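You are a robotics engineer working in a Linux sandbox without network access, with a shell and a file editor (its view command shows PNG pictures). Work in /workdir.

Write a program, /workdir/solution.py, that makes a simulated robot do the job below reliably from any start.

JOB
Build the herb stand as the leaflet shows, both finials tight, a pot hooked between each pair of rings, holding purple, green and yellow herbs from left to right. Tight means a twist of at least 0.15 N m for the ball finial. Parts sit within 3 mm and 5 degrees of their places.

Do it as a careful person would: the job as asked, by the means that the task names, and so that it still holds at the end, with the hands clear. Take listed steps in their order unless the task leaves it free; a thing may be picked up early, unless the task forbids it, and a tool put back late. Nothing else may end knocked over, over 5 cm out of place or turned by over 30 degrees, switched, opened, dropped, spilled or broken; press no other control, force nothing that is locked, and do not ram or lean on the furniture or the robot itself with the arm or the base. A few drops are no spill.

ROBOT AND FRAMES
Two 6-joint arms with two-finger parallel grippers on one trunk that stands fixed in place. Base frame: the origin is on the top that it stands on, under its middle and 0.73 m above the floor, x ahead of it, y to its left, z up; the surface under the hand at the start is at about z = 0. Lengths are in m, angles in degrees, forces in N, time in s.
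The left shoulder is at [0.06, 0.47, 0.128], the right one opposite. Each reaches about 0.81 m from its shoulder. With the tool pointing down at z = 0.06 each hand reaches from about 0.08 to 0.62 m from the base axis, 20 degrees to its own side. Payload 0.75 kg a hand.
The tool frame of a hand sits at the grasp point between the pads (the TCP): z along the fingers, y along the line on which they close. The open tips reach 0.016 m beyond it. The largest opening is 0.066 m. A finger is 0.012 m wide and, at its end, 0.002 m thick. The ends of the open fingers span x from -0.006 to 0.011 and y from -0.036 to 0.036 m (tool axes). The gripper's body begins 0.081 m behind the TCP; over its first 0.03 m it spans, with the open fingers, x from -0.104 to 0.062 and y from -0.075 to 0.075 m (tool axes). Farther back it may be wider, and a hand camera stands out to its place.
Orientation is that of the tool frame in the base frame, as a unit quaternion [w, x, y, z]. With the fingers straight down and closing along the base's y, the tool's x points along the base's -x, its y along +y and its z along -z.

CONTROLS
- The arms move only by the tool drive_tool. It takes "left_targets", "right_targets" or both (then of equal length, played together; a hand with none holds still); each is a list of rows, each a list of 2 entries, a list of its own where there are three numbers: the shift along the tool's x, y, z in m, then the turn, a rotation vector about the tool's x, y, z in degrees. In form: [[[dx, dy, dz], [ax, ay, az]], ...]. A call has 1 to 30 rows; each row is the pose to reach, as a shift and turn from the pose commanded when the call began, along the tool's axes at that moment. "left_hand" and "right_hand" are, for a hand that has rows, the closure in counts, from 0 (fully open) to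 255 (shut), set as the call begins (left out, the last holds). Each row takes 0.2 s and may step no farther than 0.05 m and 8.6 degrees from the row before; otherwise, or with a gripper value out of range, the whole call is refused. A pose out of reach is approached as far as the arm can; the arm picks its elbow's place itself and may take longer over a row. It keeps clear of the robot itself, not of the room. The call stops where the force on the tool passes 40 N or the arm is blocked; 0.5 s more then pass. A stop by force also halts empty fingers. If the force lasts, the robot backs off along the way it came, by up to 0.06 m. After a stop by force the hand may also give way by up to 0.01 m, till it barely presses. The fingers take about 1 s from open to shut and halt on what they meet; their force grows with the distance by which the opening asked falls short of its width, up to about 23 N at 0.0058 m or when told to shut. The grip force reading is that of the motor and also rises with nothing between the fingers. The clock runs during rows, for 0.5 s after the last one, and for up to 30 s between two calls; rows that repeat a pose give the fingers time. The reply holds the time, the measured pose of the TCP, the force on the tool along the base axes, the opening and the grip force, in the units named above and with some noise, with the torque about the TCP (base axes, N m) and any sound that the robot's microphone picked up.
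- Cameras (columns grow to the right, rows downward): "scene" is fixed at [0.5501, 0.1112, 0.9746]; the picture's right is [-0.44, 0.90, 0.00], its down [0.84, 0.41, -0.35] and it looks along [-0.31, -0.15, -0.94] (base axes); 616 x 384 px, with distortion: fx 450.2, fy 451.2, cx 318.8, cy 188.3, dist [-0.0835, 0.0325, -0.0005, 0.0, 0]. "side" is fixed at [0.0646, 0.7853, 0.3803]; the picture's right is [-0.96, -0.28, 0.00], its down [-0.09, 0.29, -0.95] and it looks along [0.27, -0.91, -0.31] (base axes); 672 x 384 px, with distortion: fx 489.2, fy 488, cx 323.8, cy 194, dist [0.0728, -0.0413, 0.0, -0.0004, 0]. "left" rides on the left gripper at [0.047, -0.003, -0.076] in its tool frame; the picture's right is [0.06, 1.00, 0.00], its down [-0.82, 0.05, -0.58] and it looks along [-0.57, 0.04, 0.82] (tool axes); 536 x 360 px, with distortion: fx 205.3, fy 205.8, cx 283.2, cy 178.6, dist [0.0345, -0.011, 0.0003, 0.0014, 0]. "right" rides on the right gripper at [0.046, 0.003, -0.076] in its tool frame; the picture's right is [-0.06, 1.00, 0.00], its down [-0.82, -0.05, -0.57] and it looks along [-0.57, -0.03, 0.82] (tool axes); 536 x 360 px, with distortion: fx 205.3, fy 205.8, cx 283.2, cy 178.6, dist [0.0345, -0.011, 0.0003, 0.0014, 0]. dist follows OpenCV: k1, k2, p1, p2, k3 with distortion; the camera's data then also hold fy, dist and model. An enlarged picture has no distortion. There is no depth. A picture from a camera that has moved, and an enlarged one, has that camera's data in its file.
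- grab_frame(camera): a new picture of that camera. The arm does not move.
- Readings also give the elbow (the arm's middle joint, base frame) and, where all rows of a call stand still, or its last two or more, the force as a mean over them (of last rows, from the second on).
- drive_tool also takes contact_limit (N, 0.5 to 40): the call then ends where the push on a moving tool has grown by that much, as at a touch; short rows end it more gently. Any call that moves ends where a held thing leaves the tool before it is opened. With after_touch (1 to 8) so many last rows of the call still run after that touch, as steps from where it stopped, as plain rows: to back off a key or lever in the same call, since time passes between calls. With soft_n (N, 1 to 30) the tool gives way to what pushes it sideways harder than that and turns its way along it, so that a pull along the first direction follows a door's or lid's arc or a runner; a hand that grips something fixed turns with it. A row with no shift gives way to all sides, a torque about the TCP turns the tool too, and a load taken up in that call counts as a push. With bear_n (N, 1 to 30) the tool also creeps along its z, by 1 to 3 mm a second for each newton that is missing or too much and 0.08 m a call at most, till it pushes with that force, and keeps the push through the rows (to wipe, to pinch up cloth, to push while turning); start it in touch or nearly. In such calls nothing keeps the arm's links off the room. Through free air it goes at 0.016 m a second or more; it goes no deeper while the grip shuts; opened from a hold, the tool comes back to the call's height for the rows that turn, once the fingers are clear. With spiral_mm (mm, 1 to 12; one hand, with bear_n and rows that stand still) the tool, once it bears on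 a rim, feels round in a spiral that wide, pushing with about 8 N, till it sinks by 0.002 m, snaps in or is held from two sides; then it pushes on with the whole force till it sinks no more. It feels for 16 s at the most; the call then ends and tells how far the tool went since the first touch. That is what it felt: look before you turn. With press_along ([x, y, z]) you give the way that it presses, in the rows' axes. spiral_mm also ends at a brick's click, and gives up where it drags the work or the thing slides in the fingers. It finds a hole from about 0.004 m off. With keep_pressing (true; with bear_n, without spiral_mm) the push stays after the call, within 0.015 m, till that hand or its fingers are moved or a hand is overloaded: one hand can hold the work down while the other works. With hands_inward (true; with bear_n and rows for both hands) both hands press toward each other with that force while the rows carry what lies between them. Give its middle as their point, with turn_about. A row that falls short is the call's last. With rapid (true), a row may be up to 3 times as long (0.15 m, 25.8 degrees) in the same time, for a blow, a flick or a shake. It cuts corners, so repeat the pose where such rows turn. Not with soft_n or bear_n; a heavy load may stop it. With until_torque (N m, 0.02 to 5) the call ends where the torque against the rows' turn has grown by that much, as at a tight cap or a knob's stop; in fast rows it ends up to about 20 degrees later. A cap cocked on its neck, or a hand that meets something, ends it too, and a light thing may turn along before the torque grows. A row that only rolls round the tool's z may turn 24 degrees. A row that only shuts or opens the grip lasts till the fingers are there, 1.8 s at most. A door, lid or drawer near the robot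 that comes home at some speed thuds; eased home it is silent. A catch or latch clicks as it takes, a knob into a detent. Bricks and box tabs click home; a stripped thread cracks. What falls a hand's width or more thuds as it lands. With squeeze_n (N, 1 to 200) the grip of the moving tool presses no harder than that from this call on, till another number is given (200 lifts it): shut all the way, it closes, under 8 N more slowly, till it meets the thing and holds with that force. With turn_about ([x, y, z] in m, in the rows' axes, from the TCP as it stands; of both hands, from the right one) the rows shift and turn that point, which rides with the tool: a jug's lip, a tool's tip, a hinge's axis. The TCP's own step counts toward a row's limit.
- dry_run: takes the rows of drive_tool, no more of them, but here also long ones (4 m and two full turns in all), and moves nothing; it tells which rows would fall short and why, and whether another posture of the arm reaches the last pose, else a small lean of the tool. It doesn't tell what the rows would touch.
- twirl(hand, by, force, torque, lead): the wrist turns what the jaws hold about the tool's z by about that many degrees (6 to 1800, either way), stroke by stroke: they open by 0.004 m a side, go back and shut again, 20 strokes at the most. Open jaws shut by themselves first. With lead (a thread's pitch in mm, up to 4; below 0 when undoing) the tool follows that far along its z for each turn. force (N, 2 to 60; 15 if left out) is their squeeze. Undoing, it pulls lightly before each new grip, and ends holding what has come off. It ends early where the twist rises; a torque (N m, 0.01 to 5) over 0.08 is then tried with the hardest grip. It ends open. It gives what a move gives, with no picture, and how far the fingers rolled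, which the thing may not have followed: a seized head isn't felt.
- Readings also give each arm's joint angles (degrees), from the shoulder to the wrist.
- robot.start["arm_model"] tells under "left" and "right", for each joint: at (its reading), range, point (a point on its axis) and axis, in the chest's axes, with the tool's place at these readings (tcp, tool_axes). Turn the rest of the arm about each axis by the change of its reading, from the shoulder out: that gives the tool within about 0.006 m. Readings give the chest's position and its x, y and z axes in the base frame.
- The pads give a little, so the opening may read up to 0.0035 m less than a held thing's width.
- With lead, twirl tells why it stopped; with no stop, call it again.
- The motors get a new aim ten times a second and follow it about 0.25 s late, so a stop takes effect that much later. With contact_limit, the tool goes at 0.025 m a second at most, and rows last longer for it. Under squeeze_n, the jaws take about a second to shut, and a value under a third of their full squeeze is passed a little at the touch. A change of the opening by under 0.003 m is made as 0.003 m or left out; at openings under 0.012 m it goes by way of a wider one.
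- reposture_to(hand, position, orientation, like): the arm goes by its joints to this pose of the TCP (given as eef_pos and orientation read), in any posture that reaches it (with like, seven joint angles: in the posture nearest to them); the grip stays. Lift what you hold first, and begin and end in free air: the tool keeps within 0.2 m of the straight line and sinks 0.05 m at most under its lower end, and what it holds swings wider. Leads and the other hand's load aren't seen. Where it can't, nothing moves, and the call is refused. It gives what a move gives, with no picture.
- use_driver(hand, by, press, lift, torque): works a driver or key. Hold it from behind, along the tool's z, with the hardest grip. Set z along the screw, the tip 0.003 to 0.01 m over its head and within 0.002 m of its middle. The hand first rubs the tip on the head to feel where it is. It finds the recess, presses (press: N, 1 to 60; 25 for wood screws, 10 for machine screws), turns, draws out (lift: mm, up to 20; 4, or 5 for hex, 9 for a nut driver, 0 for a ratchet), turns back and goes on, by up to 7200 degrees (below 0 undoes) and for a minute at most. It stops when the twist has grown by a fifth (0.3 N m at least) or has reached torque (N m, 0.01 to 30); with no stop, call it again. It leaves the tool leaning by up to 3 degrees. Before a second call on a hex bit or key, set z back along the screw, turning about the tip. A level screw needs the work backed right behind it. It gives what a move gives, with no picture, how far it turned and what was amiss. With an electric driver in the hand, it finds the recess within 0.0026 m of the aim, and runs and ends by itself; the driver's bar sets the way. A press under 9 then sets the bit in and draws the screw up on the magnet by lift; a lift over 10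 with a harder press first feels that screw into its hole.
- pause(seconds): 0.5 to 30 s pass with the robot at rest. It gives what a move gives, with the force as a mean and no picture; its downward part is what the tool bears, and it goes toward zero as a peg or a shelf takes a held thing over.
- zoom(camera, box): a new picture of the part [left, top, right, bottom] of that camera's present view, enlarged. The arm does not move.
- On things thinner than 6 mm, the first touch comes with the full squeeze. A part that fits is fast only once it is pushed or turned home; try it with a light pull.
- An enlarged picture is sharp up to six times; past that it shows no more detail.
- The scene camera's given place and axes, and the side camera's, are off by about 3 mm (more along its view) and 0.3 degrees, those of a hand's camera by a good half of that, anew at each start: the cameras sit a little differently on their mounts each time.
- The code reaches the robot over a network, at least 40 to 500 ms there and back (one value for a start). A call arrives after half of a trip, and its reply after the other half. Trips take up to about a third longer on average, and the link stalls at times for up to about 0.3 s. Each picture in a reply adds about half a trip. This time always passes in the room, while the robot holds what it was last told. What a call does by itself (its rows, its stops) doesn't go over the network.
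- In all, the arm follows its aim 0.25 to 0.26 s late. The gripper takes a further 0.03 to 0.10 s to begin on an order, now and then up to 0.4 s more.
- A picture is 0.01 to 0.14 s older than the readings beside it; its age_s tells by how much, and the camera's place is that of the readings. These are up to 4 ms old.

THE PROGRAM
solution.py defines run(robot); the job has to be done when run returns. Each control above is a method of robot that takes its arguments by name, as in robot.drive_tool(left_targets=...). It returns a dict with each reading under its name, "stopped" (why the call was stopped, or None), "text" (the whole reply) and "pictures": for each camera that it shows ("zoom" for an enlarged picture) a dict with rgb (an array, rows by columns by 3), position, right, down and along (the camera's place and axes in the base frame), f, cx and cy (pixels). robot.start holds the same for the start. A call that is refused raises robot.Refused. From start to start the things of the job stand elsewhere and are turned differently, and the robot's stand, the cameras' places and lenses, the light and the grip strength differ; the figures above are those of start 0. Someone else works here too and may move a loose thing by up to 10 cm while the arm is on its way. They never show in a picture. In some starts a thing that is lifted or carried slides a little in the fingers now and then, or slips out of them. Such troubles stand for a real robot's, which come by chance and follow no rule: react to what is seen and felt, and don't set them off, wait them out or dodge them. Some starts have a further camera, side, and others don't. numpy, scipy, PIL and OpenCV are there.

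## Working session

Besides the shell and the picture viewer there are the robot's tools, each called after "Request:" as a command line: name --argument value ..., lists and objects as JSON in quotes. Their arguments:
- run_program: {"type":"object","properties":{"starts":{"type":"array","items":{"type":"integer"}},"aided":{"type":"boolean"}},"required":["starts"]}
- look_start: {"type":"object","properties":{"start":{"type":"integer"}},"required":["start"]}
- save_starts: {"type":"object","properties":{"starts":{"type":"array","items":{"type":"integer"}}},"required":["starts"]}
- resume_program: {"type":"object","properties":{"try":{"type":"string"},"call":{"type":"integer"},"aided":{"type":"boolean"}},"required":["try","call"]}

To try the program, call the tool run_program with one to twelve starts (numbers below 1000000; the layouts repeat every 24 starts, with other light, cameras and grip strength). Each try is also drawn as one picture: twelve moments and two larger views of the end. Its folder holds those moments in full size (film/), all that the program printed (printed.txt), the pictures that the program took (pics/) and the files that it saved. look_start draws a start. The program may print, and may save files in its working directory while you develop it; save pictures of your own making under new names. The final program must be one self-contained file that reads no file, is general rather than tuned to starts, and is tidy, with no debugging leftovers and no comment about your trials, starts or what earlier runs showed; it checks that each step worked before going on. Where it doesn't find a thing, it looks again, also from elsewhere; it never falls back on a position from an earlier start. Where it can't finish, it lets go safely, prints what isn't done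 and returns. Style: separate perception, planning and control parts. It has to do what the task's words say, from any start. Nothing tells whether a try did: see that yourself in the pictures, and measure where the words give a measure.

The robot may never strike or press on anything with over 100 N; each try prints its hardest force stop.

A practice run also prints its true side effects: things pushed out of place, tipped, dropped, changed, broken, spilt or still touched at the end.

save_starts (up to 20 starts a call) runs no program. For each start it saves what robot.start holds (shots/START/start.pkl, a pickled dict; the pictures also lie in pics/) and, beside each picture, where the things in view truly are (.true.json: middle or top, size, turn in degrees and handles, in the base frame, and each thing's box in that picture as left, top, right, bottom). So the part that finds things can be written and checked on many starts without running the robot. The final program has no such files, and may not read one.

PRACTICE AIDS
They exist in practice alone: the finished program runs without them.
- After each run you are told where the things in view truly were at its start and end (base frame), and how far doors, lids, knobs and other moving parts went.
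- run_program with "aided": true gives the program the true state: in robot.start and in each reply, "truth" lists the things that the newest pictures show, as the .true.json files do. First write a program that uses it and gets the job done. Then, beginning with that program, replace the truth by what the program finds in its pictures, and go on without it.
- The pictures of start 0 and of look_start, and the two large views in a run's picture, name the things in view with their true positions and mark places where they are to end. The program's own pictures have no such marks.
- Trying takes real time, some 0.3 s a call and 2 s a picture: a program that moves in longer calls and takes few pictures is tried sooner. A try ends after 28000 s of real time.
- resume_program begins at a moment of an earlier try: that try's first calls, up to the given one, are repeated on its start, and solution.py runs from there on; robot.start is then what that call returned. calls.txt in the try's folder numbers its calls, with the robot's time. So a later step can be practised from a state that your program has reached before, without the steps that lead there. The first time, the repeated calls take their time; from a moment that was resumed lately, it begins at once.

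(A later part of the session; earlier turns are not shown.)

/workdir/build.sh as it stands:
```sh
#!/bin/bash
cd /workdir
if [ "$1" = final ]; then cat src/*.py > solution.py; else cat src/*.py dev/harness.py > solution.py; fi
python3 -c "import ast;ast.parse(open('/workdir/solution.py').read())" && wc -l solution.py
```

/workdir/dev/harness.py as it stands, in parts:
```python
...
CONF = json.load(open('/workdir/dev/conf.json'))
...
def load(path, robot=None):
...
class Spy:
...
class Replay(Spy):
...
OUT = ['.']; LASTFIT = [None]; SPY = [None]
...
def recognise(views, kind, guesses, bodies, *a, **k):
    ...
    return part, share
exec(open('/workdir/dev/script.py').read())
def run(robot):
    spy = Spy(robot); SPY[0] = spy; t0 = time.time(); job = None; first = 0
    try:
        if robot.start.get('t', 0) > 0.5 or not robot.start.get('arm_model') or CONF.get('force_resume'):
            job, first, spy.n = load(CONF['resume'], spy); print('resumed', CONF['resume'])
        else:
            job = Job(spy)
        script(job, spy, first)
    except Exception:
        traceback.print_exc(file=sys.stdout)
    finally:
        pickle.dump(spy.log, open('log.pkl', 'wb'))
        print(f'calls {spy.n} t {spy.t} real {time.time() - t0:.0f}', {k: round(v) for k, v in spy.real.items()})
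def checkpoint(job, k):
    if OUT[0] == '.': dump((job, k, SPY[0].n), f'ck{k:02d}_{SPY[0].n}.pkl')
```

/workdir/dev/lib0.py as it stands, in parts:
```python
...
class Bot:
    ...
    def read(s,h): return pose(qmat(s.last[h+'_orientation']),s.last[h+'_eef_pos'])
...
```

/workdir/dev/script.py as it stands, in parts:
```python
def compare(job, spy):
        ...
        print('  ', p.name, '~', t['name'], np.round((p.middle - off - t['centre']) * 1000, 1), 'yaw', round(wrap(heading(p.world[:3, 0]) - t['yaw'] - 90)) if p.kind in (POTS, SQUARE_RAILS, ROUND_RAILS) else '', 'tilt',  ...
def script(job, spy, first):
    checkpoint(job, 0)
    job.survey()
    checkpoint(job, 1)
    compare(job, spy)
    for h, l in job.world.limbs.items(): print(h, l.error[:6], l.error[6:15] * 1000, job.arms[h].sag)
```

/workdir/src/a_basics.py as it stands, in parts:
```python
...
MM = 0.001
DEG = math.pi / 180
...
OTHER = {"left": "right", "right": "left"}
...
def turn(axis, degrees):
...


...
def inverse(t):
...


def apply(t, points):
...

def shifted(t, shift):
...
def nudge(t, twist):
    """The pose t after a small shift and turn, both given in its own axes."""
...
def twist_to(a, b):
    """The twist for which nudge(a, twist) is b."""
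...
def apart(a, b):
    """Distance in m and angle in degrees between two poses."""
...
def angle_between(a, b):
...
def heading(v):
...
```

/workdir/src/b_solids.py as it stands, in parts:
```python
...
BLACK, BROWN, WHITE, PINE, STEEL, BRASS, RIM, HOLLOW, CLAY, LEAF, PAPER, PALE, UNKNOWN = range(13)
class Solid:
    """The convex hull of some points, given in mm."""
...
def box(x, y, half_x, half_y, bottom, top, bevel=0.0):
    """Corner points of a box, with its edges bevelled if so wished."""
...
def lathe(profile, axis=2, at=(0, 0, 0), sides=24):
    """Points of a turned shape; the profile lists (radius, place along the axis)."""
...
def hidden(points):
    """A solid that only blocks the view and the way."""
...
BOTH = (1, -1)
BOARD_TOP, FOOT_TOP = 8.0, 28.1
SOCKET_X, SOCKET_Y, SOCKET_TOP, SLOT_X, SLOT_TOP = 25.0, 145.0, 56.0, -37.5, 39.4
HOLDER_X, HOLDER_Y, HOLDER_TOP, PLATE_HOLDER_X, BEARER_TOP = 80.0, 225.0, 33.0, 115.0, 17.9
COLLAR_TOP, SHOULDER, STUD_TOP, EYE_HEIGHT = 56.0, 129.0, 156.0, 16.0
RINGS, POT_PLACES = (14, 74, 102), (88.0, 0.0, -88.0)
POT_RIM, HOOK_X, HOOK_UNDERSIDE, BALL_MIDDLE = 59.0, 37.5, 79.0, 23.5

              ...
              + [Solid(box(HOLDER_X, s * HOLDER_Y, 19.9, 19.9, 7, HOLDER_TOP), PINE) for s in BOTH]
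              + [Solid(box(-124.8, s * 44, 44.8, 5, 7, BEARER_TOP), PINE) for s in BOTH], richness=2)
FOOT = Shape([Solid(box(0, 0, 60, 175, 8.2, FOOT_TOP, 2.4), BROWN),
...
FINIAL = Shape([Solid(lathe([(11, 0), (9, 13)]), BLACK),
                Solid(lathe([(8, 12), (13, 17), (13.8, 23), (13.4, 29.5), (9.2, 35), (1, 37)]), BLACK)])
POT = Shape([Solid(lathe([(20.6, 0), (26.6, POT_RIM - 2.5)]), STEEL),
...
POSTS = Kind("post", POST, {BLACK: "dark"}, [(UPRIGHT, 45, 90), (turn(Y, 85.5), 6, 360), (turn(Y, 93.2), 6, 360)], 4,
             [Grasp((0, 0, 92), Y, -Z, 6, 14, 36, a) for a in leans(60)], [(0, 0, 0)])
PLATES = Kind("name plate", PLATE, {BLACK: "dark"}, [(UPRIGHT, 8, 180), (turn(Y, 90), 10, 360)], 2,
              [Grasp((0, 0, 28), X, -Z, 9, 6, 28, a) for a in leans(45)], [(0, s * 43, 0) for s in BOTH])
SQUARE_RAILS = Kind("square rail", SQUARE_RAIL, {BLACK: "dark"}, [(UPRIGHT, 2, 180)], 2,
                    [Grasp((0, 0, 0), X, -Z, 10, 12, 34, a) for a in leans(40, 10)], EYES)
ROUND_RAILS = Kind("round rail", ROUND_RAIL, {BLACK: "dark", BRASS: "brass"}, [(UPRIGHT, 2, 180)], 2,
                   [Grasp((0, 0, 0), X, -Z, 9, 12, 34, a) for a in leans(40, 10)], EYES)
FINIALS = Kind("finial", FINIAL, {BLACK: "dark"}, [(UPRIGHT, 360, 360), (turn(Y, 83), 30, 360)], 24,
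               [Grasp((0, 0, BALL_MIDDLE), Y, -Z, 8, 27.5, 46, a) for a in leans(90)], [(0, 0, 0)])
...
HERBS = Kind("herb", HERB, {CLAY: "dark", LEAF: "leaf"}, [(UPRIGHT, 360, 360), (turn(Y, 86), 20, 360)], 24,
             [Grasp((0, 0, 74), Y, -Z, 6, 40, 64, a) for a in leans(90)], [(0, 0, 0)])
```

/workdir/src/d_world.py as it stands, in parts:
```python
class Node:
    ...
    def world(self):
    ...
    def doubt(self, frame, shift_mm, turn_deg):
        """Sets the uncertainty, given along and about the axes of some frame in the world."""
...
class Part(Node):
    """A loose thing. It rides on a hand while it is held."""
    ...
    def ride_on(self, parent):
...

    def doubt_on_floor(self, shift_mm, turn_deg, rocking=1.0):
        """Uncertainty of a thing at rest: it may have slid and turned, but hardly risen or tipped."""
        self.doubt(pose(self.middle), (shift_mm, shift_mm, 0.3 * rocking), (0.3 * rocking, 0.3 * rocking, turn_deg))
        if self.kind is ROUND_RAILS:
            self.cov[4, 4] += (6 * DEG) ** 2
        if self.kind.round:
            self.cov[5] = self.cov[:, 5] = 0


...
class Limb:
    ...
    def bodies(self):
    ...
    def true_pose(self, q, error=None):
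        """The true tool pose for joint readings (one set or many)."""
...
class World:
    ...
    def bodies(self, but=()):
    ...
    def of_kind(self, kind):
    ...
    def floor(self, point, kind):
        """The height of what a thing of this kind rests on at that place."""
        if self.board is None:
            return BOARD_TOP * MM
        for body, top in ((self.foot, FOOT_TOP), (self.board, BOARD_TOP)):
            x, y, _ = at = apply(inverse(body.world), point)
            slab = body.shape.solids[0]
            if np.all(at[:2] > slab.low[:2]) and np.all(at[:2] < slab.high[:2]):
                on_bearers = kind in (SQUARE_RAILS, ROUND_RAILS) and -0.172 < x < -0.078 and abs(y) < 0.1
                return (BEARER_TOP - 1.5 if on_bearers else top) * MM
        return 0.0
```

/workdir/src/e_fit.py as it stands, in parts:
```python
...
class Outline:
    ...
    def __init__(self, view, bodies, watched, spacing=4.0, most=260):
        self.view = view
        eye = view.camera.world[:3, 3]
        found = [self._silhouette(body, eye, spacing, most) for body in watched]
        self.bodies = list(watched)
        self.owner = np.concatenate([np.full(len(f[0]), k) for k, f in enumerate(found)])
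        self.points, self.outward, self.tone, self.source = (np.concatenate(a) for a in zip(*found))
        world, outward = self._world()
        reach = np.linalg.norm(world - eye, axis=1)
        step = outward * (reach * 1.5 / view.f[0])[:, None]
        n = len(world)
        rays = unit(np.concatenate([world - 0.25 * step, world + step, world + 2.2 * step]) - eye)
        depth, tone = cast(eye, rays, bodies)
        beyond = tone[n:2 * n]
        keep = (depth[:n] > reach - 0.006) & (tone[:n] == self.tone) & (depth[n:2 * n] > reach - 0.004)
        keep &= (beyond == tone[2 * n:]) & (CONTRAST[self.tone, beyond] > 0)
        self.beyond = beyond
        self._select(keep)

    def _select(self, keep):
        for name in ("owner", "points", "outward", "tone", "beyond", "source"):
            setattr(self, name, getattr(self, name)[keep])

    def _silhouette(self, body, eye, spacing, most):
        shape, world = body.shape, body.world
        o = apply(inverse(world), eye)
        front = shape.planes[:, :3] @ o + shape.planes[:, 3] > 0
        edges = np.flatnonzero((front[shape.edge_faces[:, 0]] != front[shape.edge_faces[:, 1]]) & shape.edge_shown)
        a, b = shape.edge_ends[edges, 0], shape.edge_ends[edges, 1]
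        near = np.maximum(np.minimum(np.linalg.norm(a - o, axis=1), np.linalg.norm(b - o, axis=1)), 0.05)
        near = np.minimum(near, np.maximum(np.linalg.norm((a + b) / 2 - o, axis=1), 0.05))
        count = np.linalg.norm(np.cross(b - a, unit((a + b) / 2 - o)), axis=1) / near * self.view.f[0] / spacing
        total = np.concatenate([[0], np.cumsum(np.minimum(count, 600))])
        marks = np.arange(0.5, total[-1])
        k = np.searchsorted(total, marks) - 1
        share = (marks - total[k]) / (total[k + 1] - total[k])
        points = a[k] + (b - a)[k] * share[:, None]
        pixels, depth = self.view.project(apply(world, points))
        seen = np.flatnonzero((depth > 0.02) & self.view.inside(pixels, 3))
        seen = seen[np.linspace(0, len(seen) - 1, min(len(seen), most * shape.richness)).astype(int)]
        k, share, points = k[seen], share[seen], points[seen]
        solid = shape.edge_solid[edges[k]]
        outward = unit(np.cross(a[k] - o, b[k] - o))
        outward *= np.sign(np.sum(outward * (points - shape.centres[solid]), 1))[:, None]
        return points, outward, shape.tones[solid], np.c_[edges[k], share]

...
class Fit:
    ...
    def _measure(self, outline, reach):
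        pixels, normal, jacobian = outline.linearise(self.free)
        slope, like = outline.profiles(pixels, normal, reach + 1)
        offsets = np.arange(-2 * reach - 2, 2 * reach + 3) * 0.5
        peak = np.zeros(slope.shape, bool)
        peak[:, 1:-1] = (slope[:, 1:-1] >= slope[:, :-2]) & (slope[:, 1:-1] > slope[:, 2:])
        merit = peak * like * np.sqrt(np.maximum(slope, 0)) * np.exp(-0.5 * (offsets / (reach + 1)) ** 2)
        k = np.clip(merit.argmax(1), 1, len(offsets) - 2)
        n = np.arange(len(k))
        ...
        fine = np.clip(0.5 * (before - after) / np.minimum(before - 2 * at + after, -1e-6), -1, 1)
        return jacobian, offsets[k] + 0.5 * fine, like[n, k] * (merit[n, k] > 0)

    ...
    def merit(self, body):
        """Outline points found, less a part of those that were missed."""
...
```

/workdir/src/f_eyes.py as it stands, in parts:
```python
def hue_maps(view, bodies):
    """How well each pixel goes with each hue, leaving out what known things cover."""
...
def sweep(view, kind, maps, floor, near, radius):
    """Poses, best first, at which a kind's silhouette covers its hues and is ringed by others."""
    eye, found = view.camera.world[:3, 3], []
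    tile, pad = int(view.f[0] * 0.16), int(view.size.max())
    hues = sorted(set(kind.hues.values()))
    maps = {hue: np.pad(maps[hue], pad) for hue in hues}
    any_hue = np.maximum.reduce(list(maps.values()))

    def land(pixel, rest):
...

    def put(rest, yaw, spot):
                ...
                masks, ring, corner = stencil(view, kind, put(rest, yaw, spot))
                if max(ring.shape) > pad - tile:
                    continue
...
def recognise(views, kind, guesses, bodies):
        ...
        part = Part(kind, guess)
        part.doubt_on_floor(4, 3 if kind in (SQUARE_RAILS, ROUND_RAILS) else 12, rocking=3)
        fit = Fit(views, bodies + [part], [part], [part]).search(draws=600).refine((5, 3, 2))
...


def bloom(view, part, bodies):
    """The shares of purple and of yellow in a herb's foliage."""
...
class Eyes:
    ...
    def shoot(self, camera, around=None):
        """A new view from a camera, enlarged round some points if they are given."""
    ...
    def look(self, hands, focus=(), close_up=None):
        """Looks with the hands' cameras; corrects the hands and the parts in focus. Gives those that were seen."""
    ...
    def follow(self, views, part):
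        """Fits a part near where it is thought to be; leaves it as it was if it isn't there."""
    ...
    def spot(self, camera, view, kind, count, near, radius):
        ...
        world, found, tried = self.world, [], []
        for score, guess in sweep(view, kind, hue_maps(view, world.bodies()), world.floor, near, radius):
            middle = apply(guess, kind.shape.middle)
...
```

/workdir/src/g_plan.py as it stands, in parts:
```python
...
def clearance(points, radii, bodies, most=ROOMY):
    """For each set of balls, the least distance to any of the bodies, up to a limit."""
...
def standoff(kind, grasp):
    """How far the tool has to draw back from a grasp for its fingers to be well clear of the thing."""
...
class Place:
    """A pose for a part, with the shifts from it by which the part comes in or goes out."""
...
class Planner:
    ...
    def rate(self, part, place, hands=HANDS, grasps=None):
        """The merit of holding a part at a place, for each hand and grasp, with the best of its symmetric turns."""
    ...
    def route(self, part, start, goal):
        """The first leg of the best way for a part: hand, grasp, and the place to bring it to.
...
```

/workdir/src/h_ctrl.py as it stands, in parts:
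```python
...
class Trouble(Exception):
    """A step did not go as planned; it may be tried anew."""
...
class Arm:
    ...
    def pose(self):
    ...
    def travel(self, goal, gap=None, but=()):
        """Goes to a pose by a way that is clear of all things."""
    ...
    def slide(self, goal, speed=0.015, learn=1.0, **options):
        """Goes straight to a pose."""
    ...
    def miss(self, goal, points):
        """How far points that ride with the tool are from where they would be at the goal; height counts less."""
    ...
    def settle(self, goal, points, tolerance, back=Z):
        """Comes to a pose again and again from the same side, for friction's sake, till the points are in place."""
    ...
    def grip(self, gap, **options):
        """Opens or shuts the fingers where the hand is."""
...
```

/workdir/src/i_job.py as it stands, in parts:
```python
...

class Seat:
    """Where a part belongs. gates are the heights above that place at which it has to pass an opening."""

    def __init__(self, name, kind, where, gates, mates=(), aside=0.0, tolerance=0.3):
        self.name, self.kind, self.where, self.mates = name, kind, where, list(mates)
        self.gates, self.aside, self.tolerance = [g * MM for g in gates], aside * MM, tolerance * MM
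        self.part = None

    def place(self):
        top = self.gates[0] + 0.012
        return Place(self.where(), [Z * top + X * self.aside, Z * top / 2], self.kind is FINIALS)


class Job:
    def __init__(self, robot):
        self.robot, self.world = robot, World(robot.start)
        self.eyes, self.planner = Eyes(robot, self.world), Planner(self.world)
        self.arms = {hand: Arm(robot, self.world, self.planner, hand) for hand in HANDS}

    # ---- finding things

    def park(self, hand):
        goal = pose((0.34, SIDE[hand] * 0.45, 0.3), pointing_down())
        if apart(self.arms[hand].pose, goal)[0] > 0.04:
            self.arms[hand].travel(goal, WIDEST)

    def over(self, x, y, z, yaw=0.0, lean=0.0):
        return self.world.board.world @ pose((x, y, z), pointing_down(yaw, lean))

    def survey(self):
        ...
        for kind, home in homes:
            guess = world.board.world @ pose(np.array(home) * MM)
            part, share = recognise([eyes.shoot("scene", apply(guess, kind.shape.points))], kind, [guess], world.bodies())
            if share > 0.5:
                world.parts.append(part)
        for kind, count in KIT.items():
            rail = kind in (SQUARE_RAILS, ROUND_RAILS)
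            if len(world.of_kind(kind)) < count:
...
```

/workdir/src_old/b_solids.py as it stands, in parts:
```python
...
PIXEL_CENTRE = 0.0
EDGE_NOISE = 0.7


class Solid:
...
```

View /workdir/v/m.png

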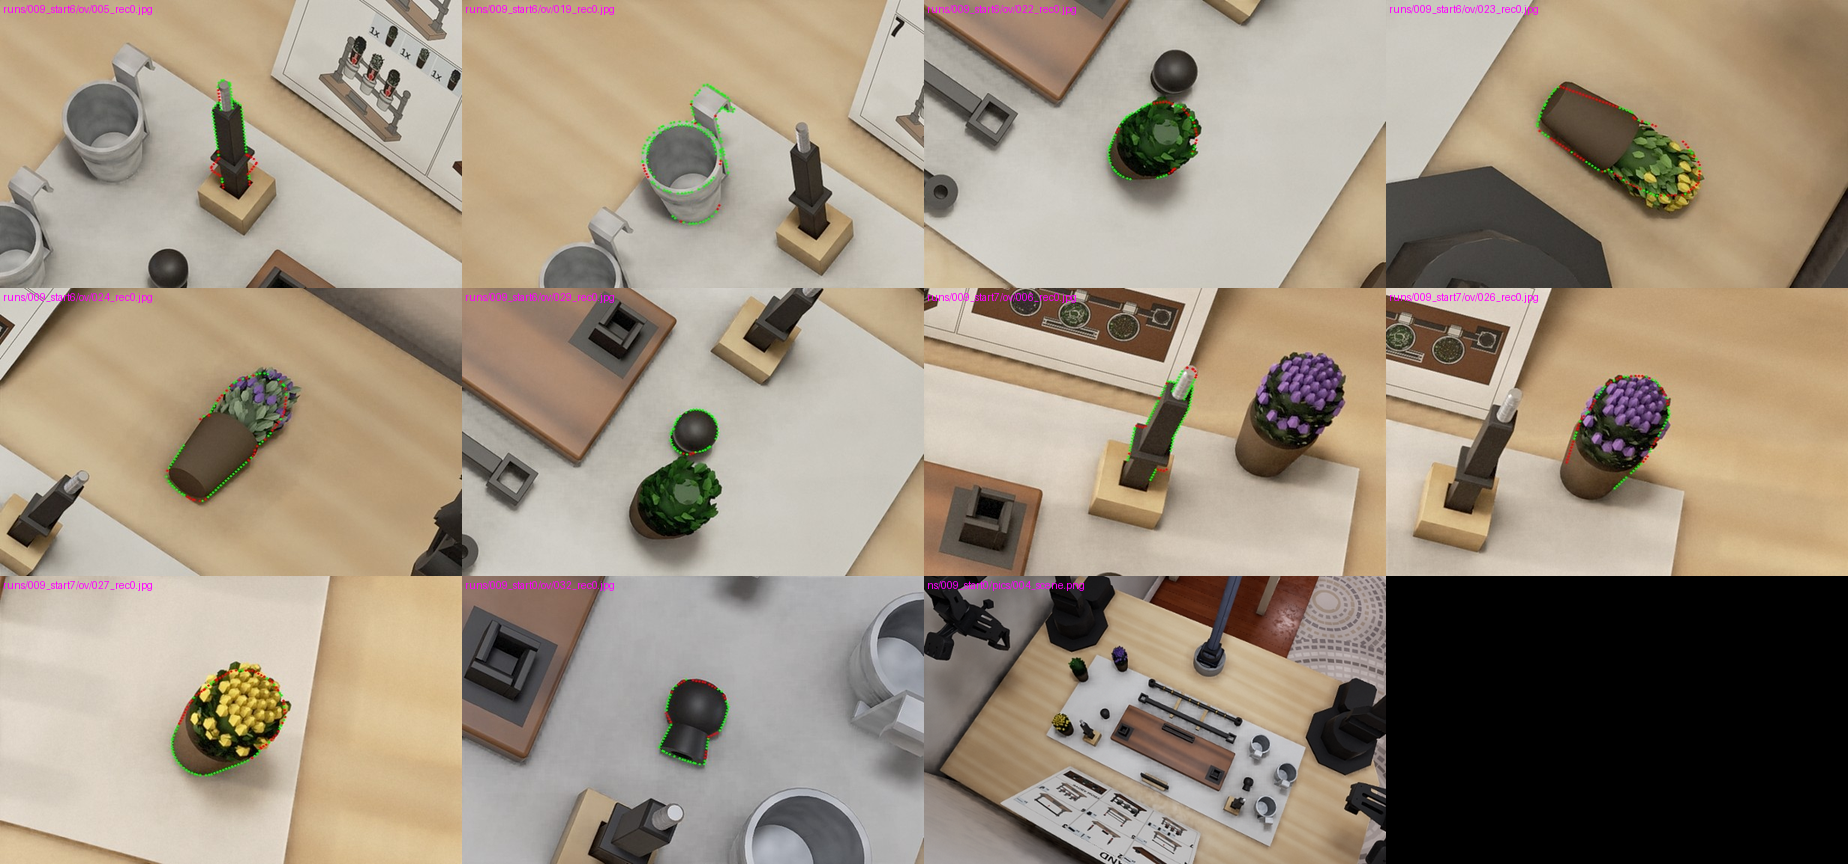

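```bash
cd /workdir; cat > ed.py <<'E'
"""dev helper: rep(file, old, new) with a check"""
def rep(f, old, new, count=1):
    f = f if '/' in f else __import__('glob').glob(f'/workdir/src/{f}_*.py')[0]
    s = open(f).read()
    assert old in s, f'NOT FOUND in {f}: {old[:70]!r}'
    assert count != 1 or s.count(old) == 1, f'{s.count(old)} times in {f}: {old[:70]!r}'
    open(f, 'w').write(s.replace(old, new))
def between(f, a, b, new):
    f = f if '/' in f else __import__('glob').glob(f'/workdir/src/{f}_*.py')[0]
    s = open(f).read(); i = s.index(a); j = len(s) if b is None else s.index(b, i + 1)
    open(f, 'w').write(s[:i] + new + s[j:])
E
python3 - <<'E'
from ed import *
rep('b',"""              + [Solid(box(-124.8""","""              + [hidden(box(HOLDER_X, s * HOLDER_Y, 9, 9, 30, HOLDER_TOP + 0.05)) for s in BOTH]
              + [Solid(box(-124.8""")
rep('b',"""Solid(lathe([(8, 12), (13, 17), (13.8, 23), (13.4, 29.5), (9.2, 35), (1, 37)]), BLACK)""",
 """Solid(lathe([(14.1 * math.cos(a * DEG), BALL_MIDDLE + 14.1 * math.sin(a * DEG)) for a in range(-55, 86, 20)]), BLACK)""")
rep('b',"59.0, 37.5, 79.0, 23.5","59.0, 37.5, 79.0, 23.0")
rep('d',"""            if np.all(at[:2] > slab.low[:2]) and np.all(at[:2] < slab.high[:2]):""","""            if np.all(at[:2] > slab.low[:2] - 0.008) and np.all(at[:2] < slab.high[:2] + 0.008):""")
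rep('d','''    def doubt_on_floor(''','''    def doubt_in_hand(self, scale=1.0):
        """Uncertainty of a held thing: it may have slid and turned between the pads."""
        loose = 0.7 if self.kind in (POSTS, PLATES, SQUARE_RAILS, ROUND_RAILS) else 2.0
        self.doubt(self.parent.world @ pose(self.grasp.point), np.array([1.5, 0.5 * loose, 1.5]) * scale, np.array([loose, 3, loose]) * scale)
        if self.kind is ROUND_RAILS:
            self.cov[4, 4] += (3 * DEG * scale) ** 2
        if self.kind.round:
            self.cov[5] = self.cov[:, 5] = 0

    def doubt_on_floor(''')
# roughness in the fit
rep('e',"EDGE_NOISE = 0.7\n","EDGE_NOISE = 0.7\nROUGHNESS = np.where(np.arange(UNKNOWN + 1) == LEAF, 1.6, 0.1) * MM\n")
rep('e',"""        self.beyond = beyond
        self._select(keep)""","""        self.beyond, self.slop = beyond, np.hypot(1, ROUGHNESS[self.tone] * view.f[0] / reach / EDGE_NOISE)
        self._select(keep)""")
rep('e','''("owner", "points", "outward", "tone", "beyond", "source")''','''("owner", "points", "outward", "tone", "beyond", "slop")''')
rep('e',"self.points, self.outward, self.tone, self.source = ","self.points, self.outward, self.tone = ")
rep('e',"return points, outward, shape.tones[solid], np.c_[edges[k], share]","return points, outward, shape.tones[solid]")
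rep('e',"k, share, points = k[seen], share[seen], points[seen]","k, points = k[seen], points[seen]")
rep('e',"        return jacobian, offsets[k] + 0.5 * fine, like[n, k] * (merit[n, k] > 0)","        return jacobian / outline.slop[:, None], (offsets[k] + 0.5 * fine) / outline.slop, like[n, k] * (merit[n, k] > 0)")
rep('f',"tile, pad = int(view.f[0] * 0.16), int(view.size.max())","tile, pad = int(min(view.f[0] * 0.16, view.size[0] / 2)), int(view.size.max())")
rep('f',"if max(ring.shape) > pad - tile:","if max(ring.shape) > pad:")
rep('f',"maps = {hue: np.pad(maps[hue], pad) for hue in hues}","maps = {hue: np.pad(maps[hue], (pad, pad + tile)) for hue in hues}")
between('f',"        for score, guess in sweep(view, kind, hue_maps(view, world.bodies()), world.floor, near, radius):",None,'''        guesses = [guess for _, guess in sweep(view, kind, hue_maps(view, world.bodies()), world.floor, near, radius)]
        while guesses and len(found) < count and len(tried) < count + 5:
            middle = apply(guesses[0], kind.shape.middle)
            tried.append(middle)
            here = [np.linalg.norm((apply(g, kind.shape.middle) - middle)[:2]) < 0.025 for g in guesses]
            rivals, guesses = list(itertools.compress(guesses, here))[:2], [g for g, h in zip(guesses, here) if not h]
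            points = apply(rivals[0], kind.shape.points)
            close = self.shoot(camera, np.concatenate([points, middle + np.kron([[1], [-1]], np.eye(3)) * 0.05]))
            if kind not in RAILS:
                rivals += [g for _, g in sweep(close, kind, hue_maps(close, world.bodies()), world.floor, middle, 0.035)[:3]]
            part, share = recognise([close], kind, rivals, world.bodies())
            if share > self.SURE:
                part.bloom = bloom(close, part, world.bodies()) if kind is HERBS else None
                world.parts.append(part)
                found.append(part)
                guesses = [g for g in guesses if clearance(apply(g, kind.shape.middle)[None], 0.0, [part]) > 0.012]
        return found
''')
rep('f',"3 if kind in (SQUARE_RAILS, ROUND_RAILS) else 12, rocking=3)","3 if kind in RAILS else 12, rocking=2)")
rep('d',"kind in (SQUARE_RAILS, ROUND_RAILS) and -0.172","kind in RAILS and -0.172")
rep('d',"(POSTS, PLATES, SQUARE_RAILS, ROUND_RAILS) else","(POSTS, PLATES, *RAILS) else")
open('src/b_solids.py','a').write("RAILS = (SQUARE_RAILS, ROUND_RAILS)\n")
rep('i',"""            guess = world.board.world @ pose(np.array(home) * MM)
            part, share = recognise([eyes.shoot("scene", apply(guess, kind.shape.points))], kind, [guess], world.bodies())
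            if share > 0.5:
                world.parts.append(part)
""","""            part = Part(kind, world.board.world @ pose(np.array(home) * MM))
            part.doubt_on_floor(0.5, 1)
            world.parts.append(part)
            if not eyes.follow([view], part):
                world.parts.remove(part)
""")
rep('i',"rail = kind in (SQUARE_RAILS, ROUND_RAILS)","rail = kind in RAILS")
open('src/i_job.py','a').write('''        herbs = world.of_kind(HERBS)
        for order in [max(itertools.permutations(herbs), key=lambda o: o[0].bloom["purple"] + o[2].bloom["yellow"])] if len(herbs) == 3 else []:
            for herb, colour in zip(order, ("purple", "green", "yellow")):
                herb.colour = colour

    # ---- handling

    def around(self, part, margin=0.012):
        return apply(part.world, part.shape.middle + (part.shape.high - part.shape.low + 2 * margin) / 2 * box(0, 0, 1, 1, -1, 1))

    def pick(self, arm, part, grasp, start):
        """Takes a part up. Gives False if it was found elsewhere, so that the plan has to be made anew."""
        limb, kind = arm.limb, part.kind
        part.local = part.local @ self.planner.rate(part, start, [arm.name], [grasp])[arm.name, grasp][1]
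        planned, back = part.world, pose(-Z * standoff(kind, grasp))
        arm.travel(planned @ grasp.tool @ back, grasp.opening)
        part.doubt_on_floor(2.5, 1 if kind in RAILS else 4, 2)
        if part not in self.eyes.look([arm.name], [part], self.around(part)):
            raise Trouble(f"the {part.name} is not where it was")
        if apart(planned, part.world)[0] > 0.008 or apart(planned, part.world)[1] > 15:
            return False
        arm.slide(part.world @ grasp.tool @ back)
        arm.slide(part.world @ grasp.tool @ pose(-Z * 0.004))
        part.doubt_on_floor(1, 0.3 if kind in RAILS else 2, 1.5)
        if part not in self.eyes.look([arm.name], [part]):
            arm.slide(arm.pose @ back)
            raise Trouble(f"the {part.name} is not between the fingers")
        arm.settle(part.world @ grasp.tool, [grasp.point], 0.6 * MM)
        arm.grip(0.0)
        print("gripped", part.name, round(limb.gap * 1000, 1), arm.reply[arm.name + "_finger_force"])
        if not grasp.width - 0.012 < limb.gap < grasp.width + 0.006:
            arm.grip(grasp.opening)
            arm.slide(arm.pose @ back)
            raise Trouble(f"the fingers closed to {limb.gap * 1000:.0f} mm on the {part.name}")
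        part.ride_on(limb.hand)
        part.grasp, limb.held = grasp, part
        off = twist_to(pose(grasp.point), part.local @ grasp.tool @ pose(grasp.point)) * [1, 0, 1, 0, 1, 0]
        part.local = nudge(pose(grasp.point), off) @ pose(-grasp.point) @ inverse(grasp.tool)
        arm.slide(shifted(arm.pose, start.way[0]), 0.01)
        self.check_hold(arm)
        return True

    def check_hold(self, arm, scale=1.0, also=(), close_up=None):
        part = arm.limb.held
        part.doubt_in_hand(scale)
        return part in self.eyes.look([arm.name], [part, *also], close_up)

    def let_go(self, arm):
        part, limb = arm.limb.held, arm.limb
        grasp = part.grasp
        part.ride_on(None)
        part.grasp = limb.held = None
        arm.grip(grasp.opening)
        arm.slide(arm.limb.true_pose(arm.wanted) @ pose(-Z * standoff(part.kind, grasp)))

    def put_down(self, arm, part, place):
        at = place.at @ self.planner.rate(part, place, [arm.name], [part.grasp])[arm.name, part.grasp][1]
        arm.travel(shifted(at, Z * 0.012) @ inverse(part.local))
        self.check_hold(arm)
        arm.settle(shifted(at, Z * 0.004) @ inverse(part.local), [part.grasp.point], 1.2 * MM)
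        arm.slide(shifted(at, -Z * 0.0005) @ inverse(part.local), 0.004, 0)
        self.let_go(arm)
        part.local = at
        part.doubt_on_floor(2, 4, 2)
        if part not in self.eyes.look([arm.name], [part]):
            raise Trouble(f"the {part.name} did not stay where it was put")

    def align(self, arm, part, seat, height):
        """Brings a held part to just over its seat, by eye."""
        for round_ in range(5):
            keys = apply(part.world, part.kind.keys)
            close_up = np.concatenate([k + box(0, 0, 0.03, 0.03, -0.025, 0.04) for k in keys])
            for mate in seat.mates:
                mate.doubt_on_floor(0.25, 0.5)
            if not self.check_hold(arm, 1.0 if round_ == 0 else 0.4, seat.mates, close_up):
                raise Trouble(f"the {part.name} is not to be seen in the hand")
            goal, keys = seat.tool(part, height), apply(part.local, part.kind.keys)
            print(f"   align miss {arm.miss(goal, keys) * 1000:.2f}")
            if arm.miss(goal, keys) < seat.tolerance:
                return
            arm.settle(goal, keys, 0.7 * seat.tolerance)

    def lower(self, arm, part, seat, height, speed=0.004):
        """Lowers a held part to a height over its seat; gives by how much the hand stayed above that."""
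        goal = seat.tool(part, height)
        arm.slide(goal, speed, 0)
        off = apply(arm.pose, part.grasp.point) - apply(goal, part.grasp.point)
        keys = apply(part.local, part.kind.keys)
        print(f"   lower to {height * 1000:.0f}: off {off * 1000} keys {((apply(arm.pose, keys) - apply(goal, keys))[:, :2] * 1000).round(2).tolist()} F {arm.reply[arm.name + '_ft_force']}")
        return off[2]

    def insert(self, arm, part, seat):
        seat.spin = np.eye(4)
        seat.spin = self.planner.rate(part, seat.place(), [arm.name], [part.grasp])[arm.name, part.grasp][1]
        arm.travel(seat.tool(part, seat.gates[0] + 0.012))
        for attempt in range(4):
            self.align(arm, part, seat, seat.gates[0] + 0.003)
            if all(self.lower(arm, part, seat, gate - 0.007) < 0.003 for gate in seat.gates):
                break
            arm.slide(seat.tool(part, seat.gates[0] + 0.006), 0.008)
        else:
            raise Trouble(f"the {part.name} would not go in")
        self.lower(arm, part, seat, 0.004, 0.008)
        self.lower(arm, part, seat, -0.002)
        self.let_go(arm)
        part.ride_on(self.world.foot)
        part.local = inverse(self.world.foot.world) @ seat.where() @ seat.spin
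        part.doubt(part.world, (1, 1, 3), 1.5)
        if part in self.eyes.look([arm.name], [part], self.around(part)):
            print("   seated off", twist_to(seat.where() @ seat.spin, part.world) * [1e3, 1e3, 1e3, 57, 57, 57])
        part.seat, seat.part = seat, part

    def install(self, part, seat):
        for _ in range(6):
            start, goal = Place(part.world, [Z * (0.045 if part.kind is POSTS else 0.03)]), seat.place()
            leg = self.planner.route(part, start, goal)
            if leg is None:
                raise Trouble(f"no grasp brings the {part.name} to its place")
            hand, grasp, place = leg
            print(f"{part.name} -> {seat.name}: {hand} lean {grasp.lean}", "direct" if place is goal else f"via {place.at[:3, 3] * 1000} tilt {angle_between(place.at[:3, 2], Z):.0f}")
            self.park(OTHER[hand])
            if self.pick(self.arms[hand], part, grasp, start):
                if place is goal:
                    return self.insert(self.arms[hand], part, seat)
                self.put_down(self.arms[hand], part, place)
''')
between('i','class Seat:','class Job:','''class Seat:
    """Where a part belongs. Its gates are the heights over that place at which the part has to pass an opening."""

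    def __init__(self, name, kind, base, local, gates, mates=(), tolerance=0.3):
        self.name, self.kind, self.base, self.local, self.mates = name, kind, base, local, list(mates)
        self.gates, self.tolerance = [g * MM for g in gates], tolerance * MM
        self.part, self.spin = None, np.eye(4)

    def where(self):
        return self.base.world @ self.local

    def tool(self, part, height):
        """The tool's pose with the held part at a height over this place."""
        return shifted(self.where() @ self.spin, Z * height) @ inverse(part.local)

    def place(self):
        top = self.gates[0] + 0.012
        return Place(self.where(), [Z * top, Z * top / 2], self.kind is FINIALS)


class RailSeat(Seat):
    """A rail's place: across the tops of the posts, at a height along them."""

    def where(self):
        a, b = (apply(post.world, Z * (SHOULDER + 10) * MM) * [1, 1, 0] for post in self.mates)
        return pose((a + b) / 2, turn(Z, heading(a - b) - 90)) @ self.local


''')
rep('dev/harness.py',"    spy = Spy(robot); SPY[0] = spy;","    real_out = sys.stdout; sys.stdout = open('dev.txt', 'w', buffering=1)\n    spy = Spy(robot); SPY[0] = spy;")
rep('dev/harness.py',"""{k: round(v) for k, v in spy.real.items()})
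""","""{k: round(v) for k, v in spy.real.items()})
        sys.stdout.close(); sys.stdout = real_out
""")
between('dev/script.py','def script(',None,'''def at(x, y, z): return pose(np.array([x, y, z]) * MM)
def steps(job):
    w = job.world
    near = lambda kind, p: min((q for q in w.of_kind(kind) if q.seat is None), key=lambda q: np.linalg.norm(q.middle - p[:3, 3]))
    def do(seat): job.install(near(seat.kind, seat.where()), seat)
    posts = lambda: sorted(w.of_kind(POSTS), key=lambda p: -p.middle[1])
    yield job.survey
    for s in BOTH: yield lambda: do(Seat('socket', POSTS, w.foot, at(SOCKET_X, s * SOCKET_Y, FOOT_TOP), [SOCKET_TOP - FOOT_TOP]))
    yield lambda: do(Seat('slot', PLATES, w.foot, at(SLOT_X, 0, FOOT_TOP), [SLOT_TOP - FOOT_TOP]))
    yield lambda: do(RailSeat('collars', SQUARE_RAILS, w.foot, at(0, 0, FOOT_TOP + COLLAR_TOP + 8), [STUD_TOP - COLLAR_TOP, SHOULDER - COLLAR_TOP], posts(), .4))
    yield lambda: do(RailSeat('studs', ROUND_RAILS, w.foot, at(0, 0, FOOT_TOP + SHOULDER + 8), [STUD_TOP - SHOULDER], posts(), .4))
def script(job, spy, first):
    for k, step in enumerate(steps(job)):
        if k < first or k > CONF.get('last', 99): continue
        checkpoint(job, k); print(f'=== step {k} at call {spy.n}')
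        step()
        if k == 0: compare(job, spy)
    checkpoint(job, min(k, CONF.get('last', 99)) + 1)
''')
E
cat > dev/replay.py <<'E'
"""replay.py RUN [checkpoint number]: runs the current code on the recorded replies"""
import sys,glob,os,shutil
for f in sorted(glob.glob('/workdir/src/*.py'))+['/workdir/dev/harness.py']: exec(compile(open(f).read(),f,'exec'))
def restore(run_,k):
    rp=Replay(pickle.load(open(f'{run_}/log.pkl','rb')),0); SPY[0]=rp
    job,first,rp.n=load(glob.glob(f'{run_}/ck{k:02d}_*.pkl')[0],rp)
    OUT[0]='/workdir/v/rp'; shutil.rmtree(OUT[0],ignore_errors=True); os.makedirs(OUT[0])
    return job,rp,first
if __name__=='__main__' and len(sys.argv)>1 and 'replay' in sys.argv[0]:
    job,rp,first=restore(sys.argv[1],int(sys.argv[2]))
    if len(sys.argv)>3: CONF['last']=int(sys.argv[3])
    script(job,rp,first)
E
echo '{}' > dev/conf.json; ./build.sh
```

```text
1712 solution.py
```

Request:
run_program --starts '[0]' --aided true

```text
start 0: the program ran to its end; ended at 179 s after 98 calls; force stops 0; side effects: none; picture: runs/010_start0/film.png
truly, at the start (base frame, m): name plate middle [0.425, 0.017, 0.026], turned -90.0 degrees; square post middle [0.39, -0.208, 0.086], turned -90.0 degrees; square rail middle [0.214, 0.017, 0.026], turned -90.0 degrees; hanging pot middle [0.37, 0.321, 0.049], turned -69.0 degrees; round rail middle [0.156, 0.017, 0.024], turned -90.0 degrees; purple lavender bunch middle [0.142, -0.242, 0.06], turned 77.0 degrees; yellow camomile bunch middle [0.403, -0.287, 0.06], turned -136.0 degrees; hanging pot middle [0.261, 0.337, 0.049], turned -90.0 degrees; green basil bunch middle [0.229, -0.338, 0.06], turned -76.0 degrees; square post middle [0.39, 0.242, 0.086], turned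 -90.0 degrees; hanging pot middle [0.216, 0.242, 0.049], turned -90.0 degrees; ball finial middle [0.316, 0.257, 0.021], turned 81.0 degrees; ball finial middle [0.31, -0.208, 0.027], turned -90.0 degrees; herb stand foot middle [0.31, 0.017, 0.032], turned -90.0 degrees; white work board middle [0.29, 0.017, 0.017], turned -90.0 degrees; leaflet middle [0.59, -0.017, 0.133], turned -90.0 degrees
truly, at the end (base frame, m): name plate middle [0.425, 0.017, 0.026], turned -90.0 degrees; square post middle [0.335, 0.162, 0.106], turned 0.0 degrees; square rail middle [0.214, 0.017, 0.026], turned -90.0 degrees; hanging pot middle [0.37, 0.321, 0.049], turned -69.0 degrees; round rail middle [0.156, 0.017, 0.024], turned -90.0 degrees; purple lavender bunch middle [0.142, -0.242, 0.06], turned 77.0 degrees; yellow camomile bunch middle [0.403, -0.287, 0.06], turned -136.0 degrees; hanging pot middle [0.261, 0.337, 0.049], turned -90.0 degrees; green basil bunch middle [0.229, -0.338, 0.06], turned -76.0 degrees; square post middle [0.39, 0.242, 0.086], turned -90.0 degrees; hanging pot middle [0.216, 0.242, 0.049], turned -90.0 degrees; ball finial middle [0.316, 0.257, 0.021], turned 81.0 degrees; ball finial middle [0.31, -0.208, 0.027], turned -90.0 degrees; herb stand foot middle [0.31, 0.017, 0.032], turned -90.0 degrees; white work board middle [0.29, 0.017, 0.017], turned -90.0 degrees; leaflet middle [0.59, -0.017, 0.133], turned -90.0 degrees
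```

```bash
cd /workdir; cat $(ls -d runs/* | tail -1)/dev.txt | cut -c1-220
```

```text
=== step 0 at call 0
   [5] recognise post 0.42 [201. -49.  22.] tilt 86 head -55
   [6] recognise post 0.40 [199.  -0.  18.] tilt 93 head -57
   [7] recognise post 0.45 [199.  95.  18.] tilt 93 head -61
   [8] recognise post 0.41 [199.  68.  18.] tilt 93 head 60
   [9] recognise post 0.15 [321. 244.  86.] tilt 0 head 6
   [10] recognise post 0.25 [ 226. -348.   86.] tilt 1 head 58
   [11] recognise name plate 0.89 [202.   7.  26.] tilt 2 head -180
   [12] recognise square rail 0.83 [145.  10.  24.] tilt 5 head -180
   [13] recognise round rail 0.41 [206.  13.  25.] tilt 11 head 0
   [14] recognise round rail 0.20 [198. -70.  24.] tilt 3 head -180
   [15] recognise round rail 0.13 [192. 113.  16.] tilt 5 head 5
   [16] recognise round rail 0.22 [198.  84.  24.] tilt 3 head -180
   [17] recognise pot 0.79 [247. 332.  49.] tilt 1 head 0
   [18] recognise pot 0.80 [203. 237.  49.] tilt 0 head 1
   [19] recognise pot 0.90 [357. 316.  50.] tilt 0 head 21
   [20] recognise herb 0.80 [ 129. -248.   59.] tilt 0 head -0
   [21] recognise herb 0.85 [ 217. -343.   59.] tilt 0 head 0
   [22] recognise herb 0.31 [ 109. -267.   22.] tilt 86 head -140
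   [23] recognise herb 0.79 [ 391. -292.   59.] tilt 1 head -0
   [24] recognise finial 0.73 [302. 251.  22.] tilt 83 head 180
   [25] recognise finial 0.94 [ 297. -213.   27.] tilt 2 head -0
   [27] look l d8.4/3.55 marks 0.86
   [29] look l d1.1/0.24 marks 0.90
   [32] look r d17.2/2.87 marks 0.89
   [34] look r d2.3/0.09 marks 0.90
anchor off [-13.6   -5.96   0.  ] 0.08856805314224882 leaflet [-0.41 -0.09]
   post ~ square post [ 0.7  0.2 -0. ] yaw  tilt 0 0 
   name plate ~ square rail [ 2.  -4.2  0.1] yaw  tilt 2 0 
   square rail ~ round rail [ 2.3 -0.9 -0.1] yaw -180 tilt 5 11 
   pot ~ hanging pot [0.  1.  0.2] yaw 0 tilt 1 0 
   pot ~ hanging pot [0.2 0.9 0.2] yaw 1 tilt 0 0 
   pot ~ hanging pot [1.  0.7 1.3] yaw 0 tilt 0 0 
   purple herb ~ purple lavender bunch [ 0.8  0.4 -0.6] yaw  tilt 0 0 {'purple': 0.81, 'yellow': 0.0}
   green herb ~ green basil bunch [ 1.3  0.7 -0.6] yaw  tilt 0 0 {'purple': 0.0, 'yellow': 0.0}
   yellow herb ~ yellow camomile bunch [ 1.3  1.4 -0.5] yaw  tilt 1 0 {'purple': 0.0, 'yellow': 0.69}
   finial ~ ball finial [-0.8  0.3  0.5] yaw  tilt 83 87 
   finial ~ ball finial [ 0.6  0.8 -0.3] yaw  tilt 2 0 
=== step 1 at call 35
post -> socket: right lean -45 direct
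   [38] look r d1.0/0.09 marks 0.96 | post 0.76/133 d2.7/2.0
   [41] look r d0.8/0.17 marks 1.00 | post 0.78/127 d1.7/1.3
gripped post 13.4 23.3
   [45] look r d0.3/0.06 marks 1.00 | post 0.76/128 d0.6/0.6
   [48] look r d1.2/0.25 marks 0.79 | post 0.71/274 d5.0/2.2
   align miss 2.72
   [57] look r d0.3/0.14 marks 0.82 | post 0.85/239 d3.2/1.2
   align miss 1.60
   [66] look r d0.7/0.11 marks 0.77 | post 0.87/260 d0.1/1.0
   align miss 1.20
   [75] look r d0.4/0.15 marks 0.81 | post 0.83/250 d0.1/0.2
   align miss 1.28
   [84] look r d0.6/0.14 marks 0.74 | post 0.86/273 d0.1/1.0
   align miss 1.20
   lower to 21: off [ 0.08 -0.08  0.33] keys [[0.46, -0.09]] F [-1.5, -3.7, -0.3]
   lower to 4: off [0.3  2.09 8.11] keys [[0.64, 3.58]] F [1.8, 4.4, 7.1]
   lower to -2: off [ 0.63  2.81 14.15] keys [[0.92, 5.12]] F [0.6, 1.6, 9.1]
   [98] look r d0.3/0.09 marks 0.94 | post 0.70/129 d1.4/4.2
   seated off [-0.48 -0.35 -1.19  0.13  0.02 -4.13]
=== step 2 at call 98
Traceback (most recent call last):
  File "solution.py", line 1704, in run
    script(job, spy, first)
    ~~~~~~^^^^^^^^^^^^^^^^^
  File "<string>", line 24, in script
  File "<string>", line 16, in <lambda>
  File "<string>", line 13, in do
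  File "<string>", line 12, in <lambda>
ValueError: min() iterable argument is empty
calls 98 t 178.8 real 217 {'drive_tool': 110, 'grab_frame': 15, 'zoom': 40}
```

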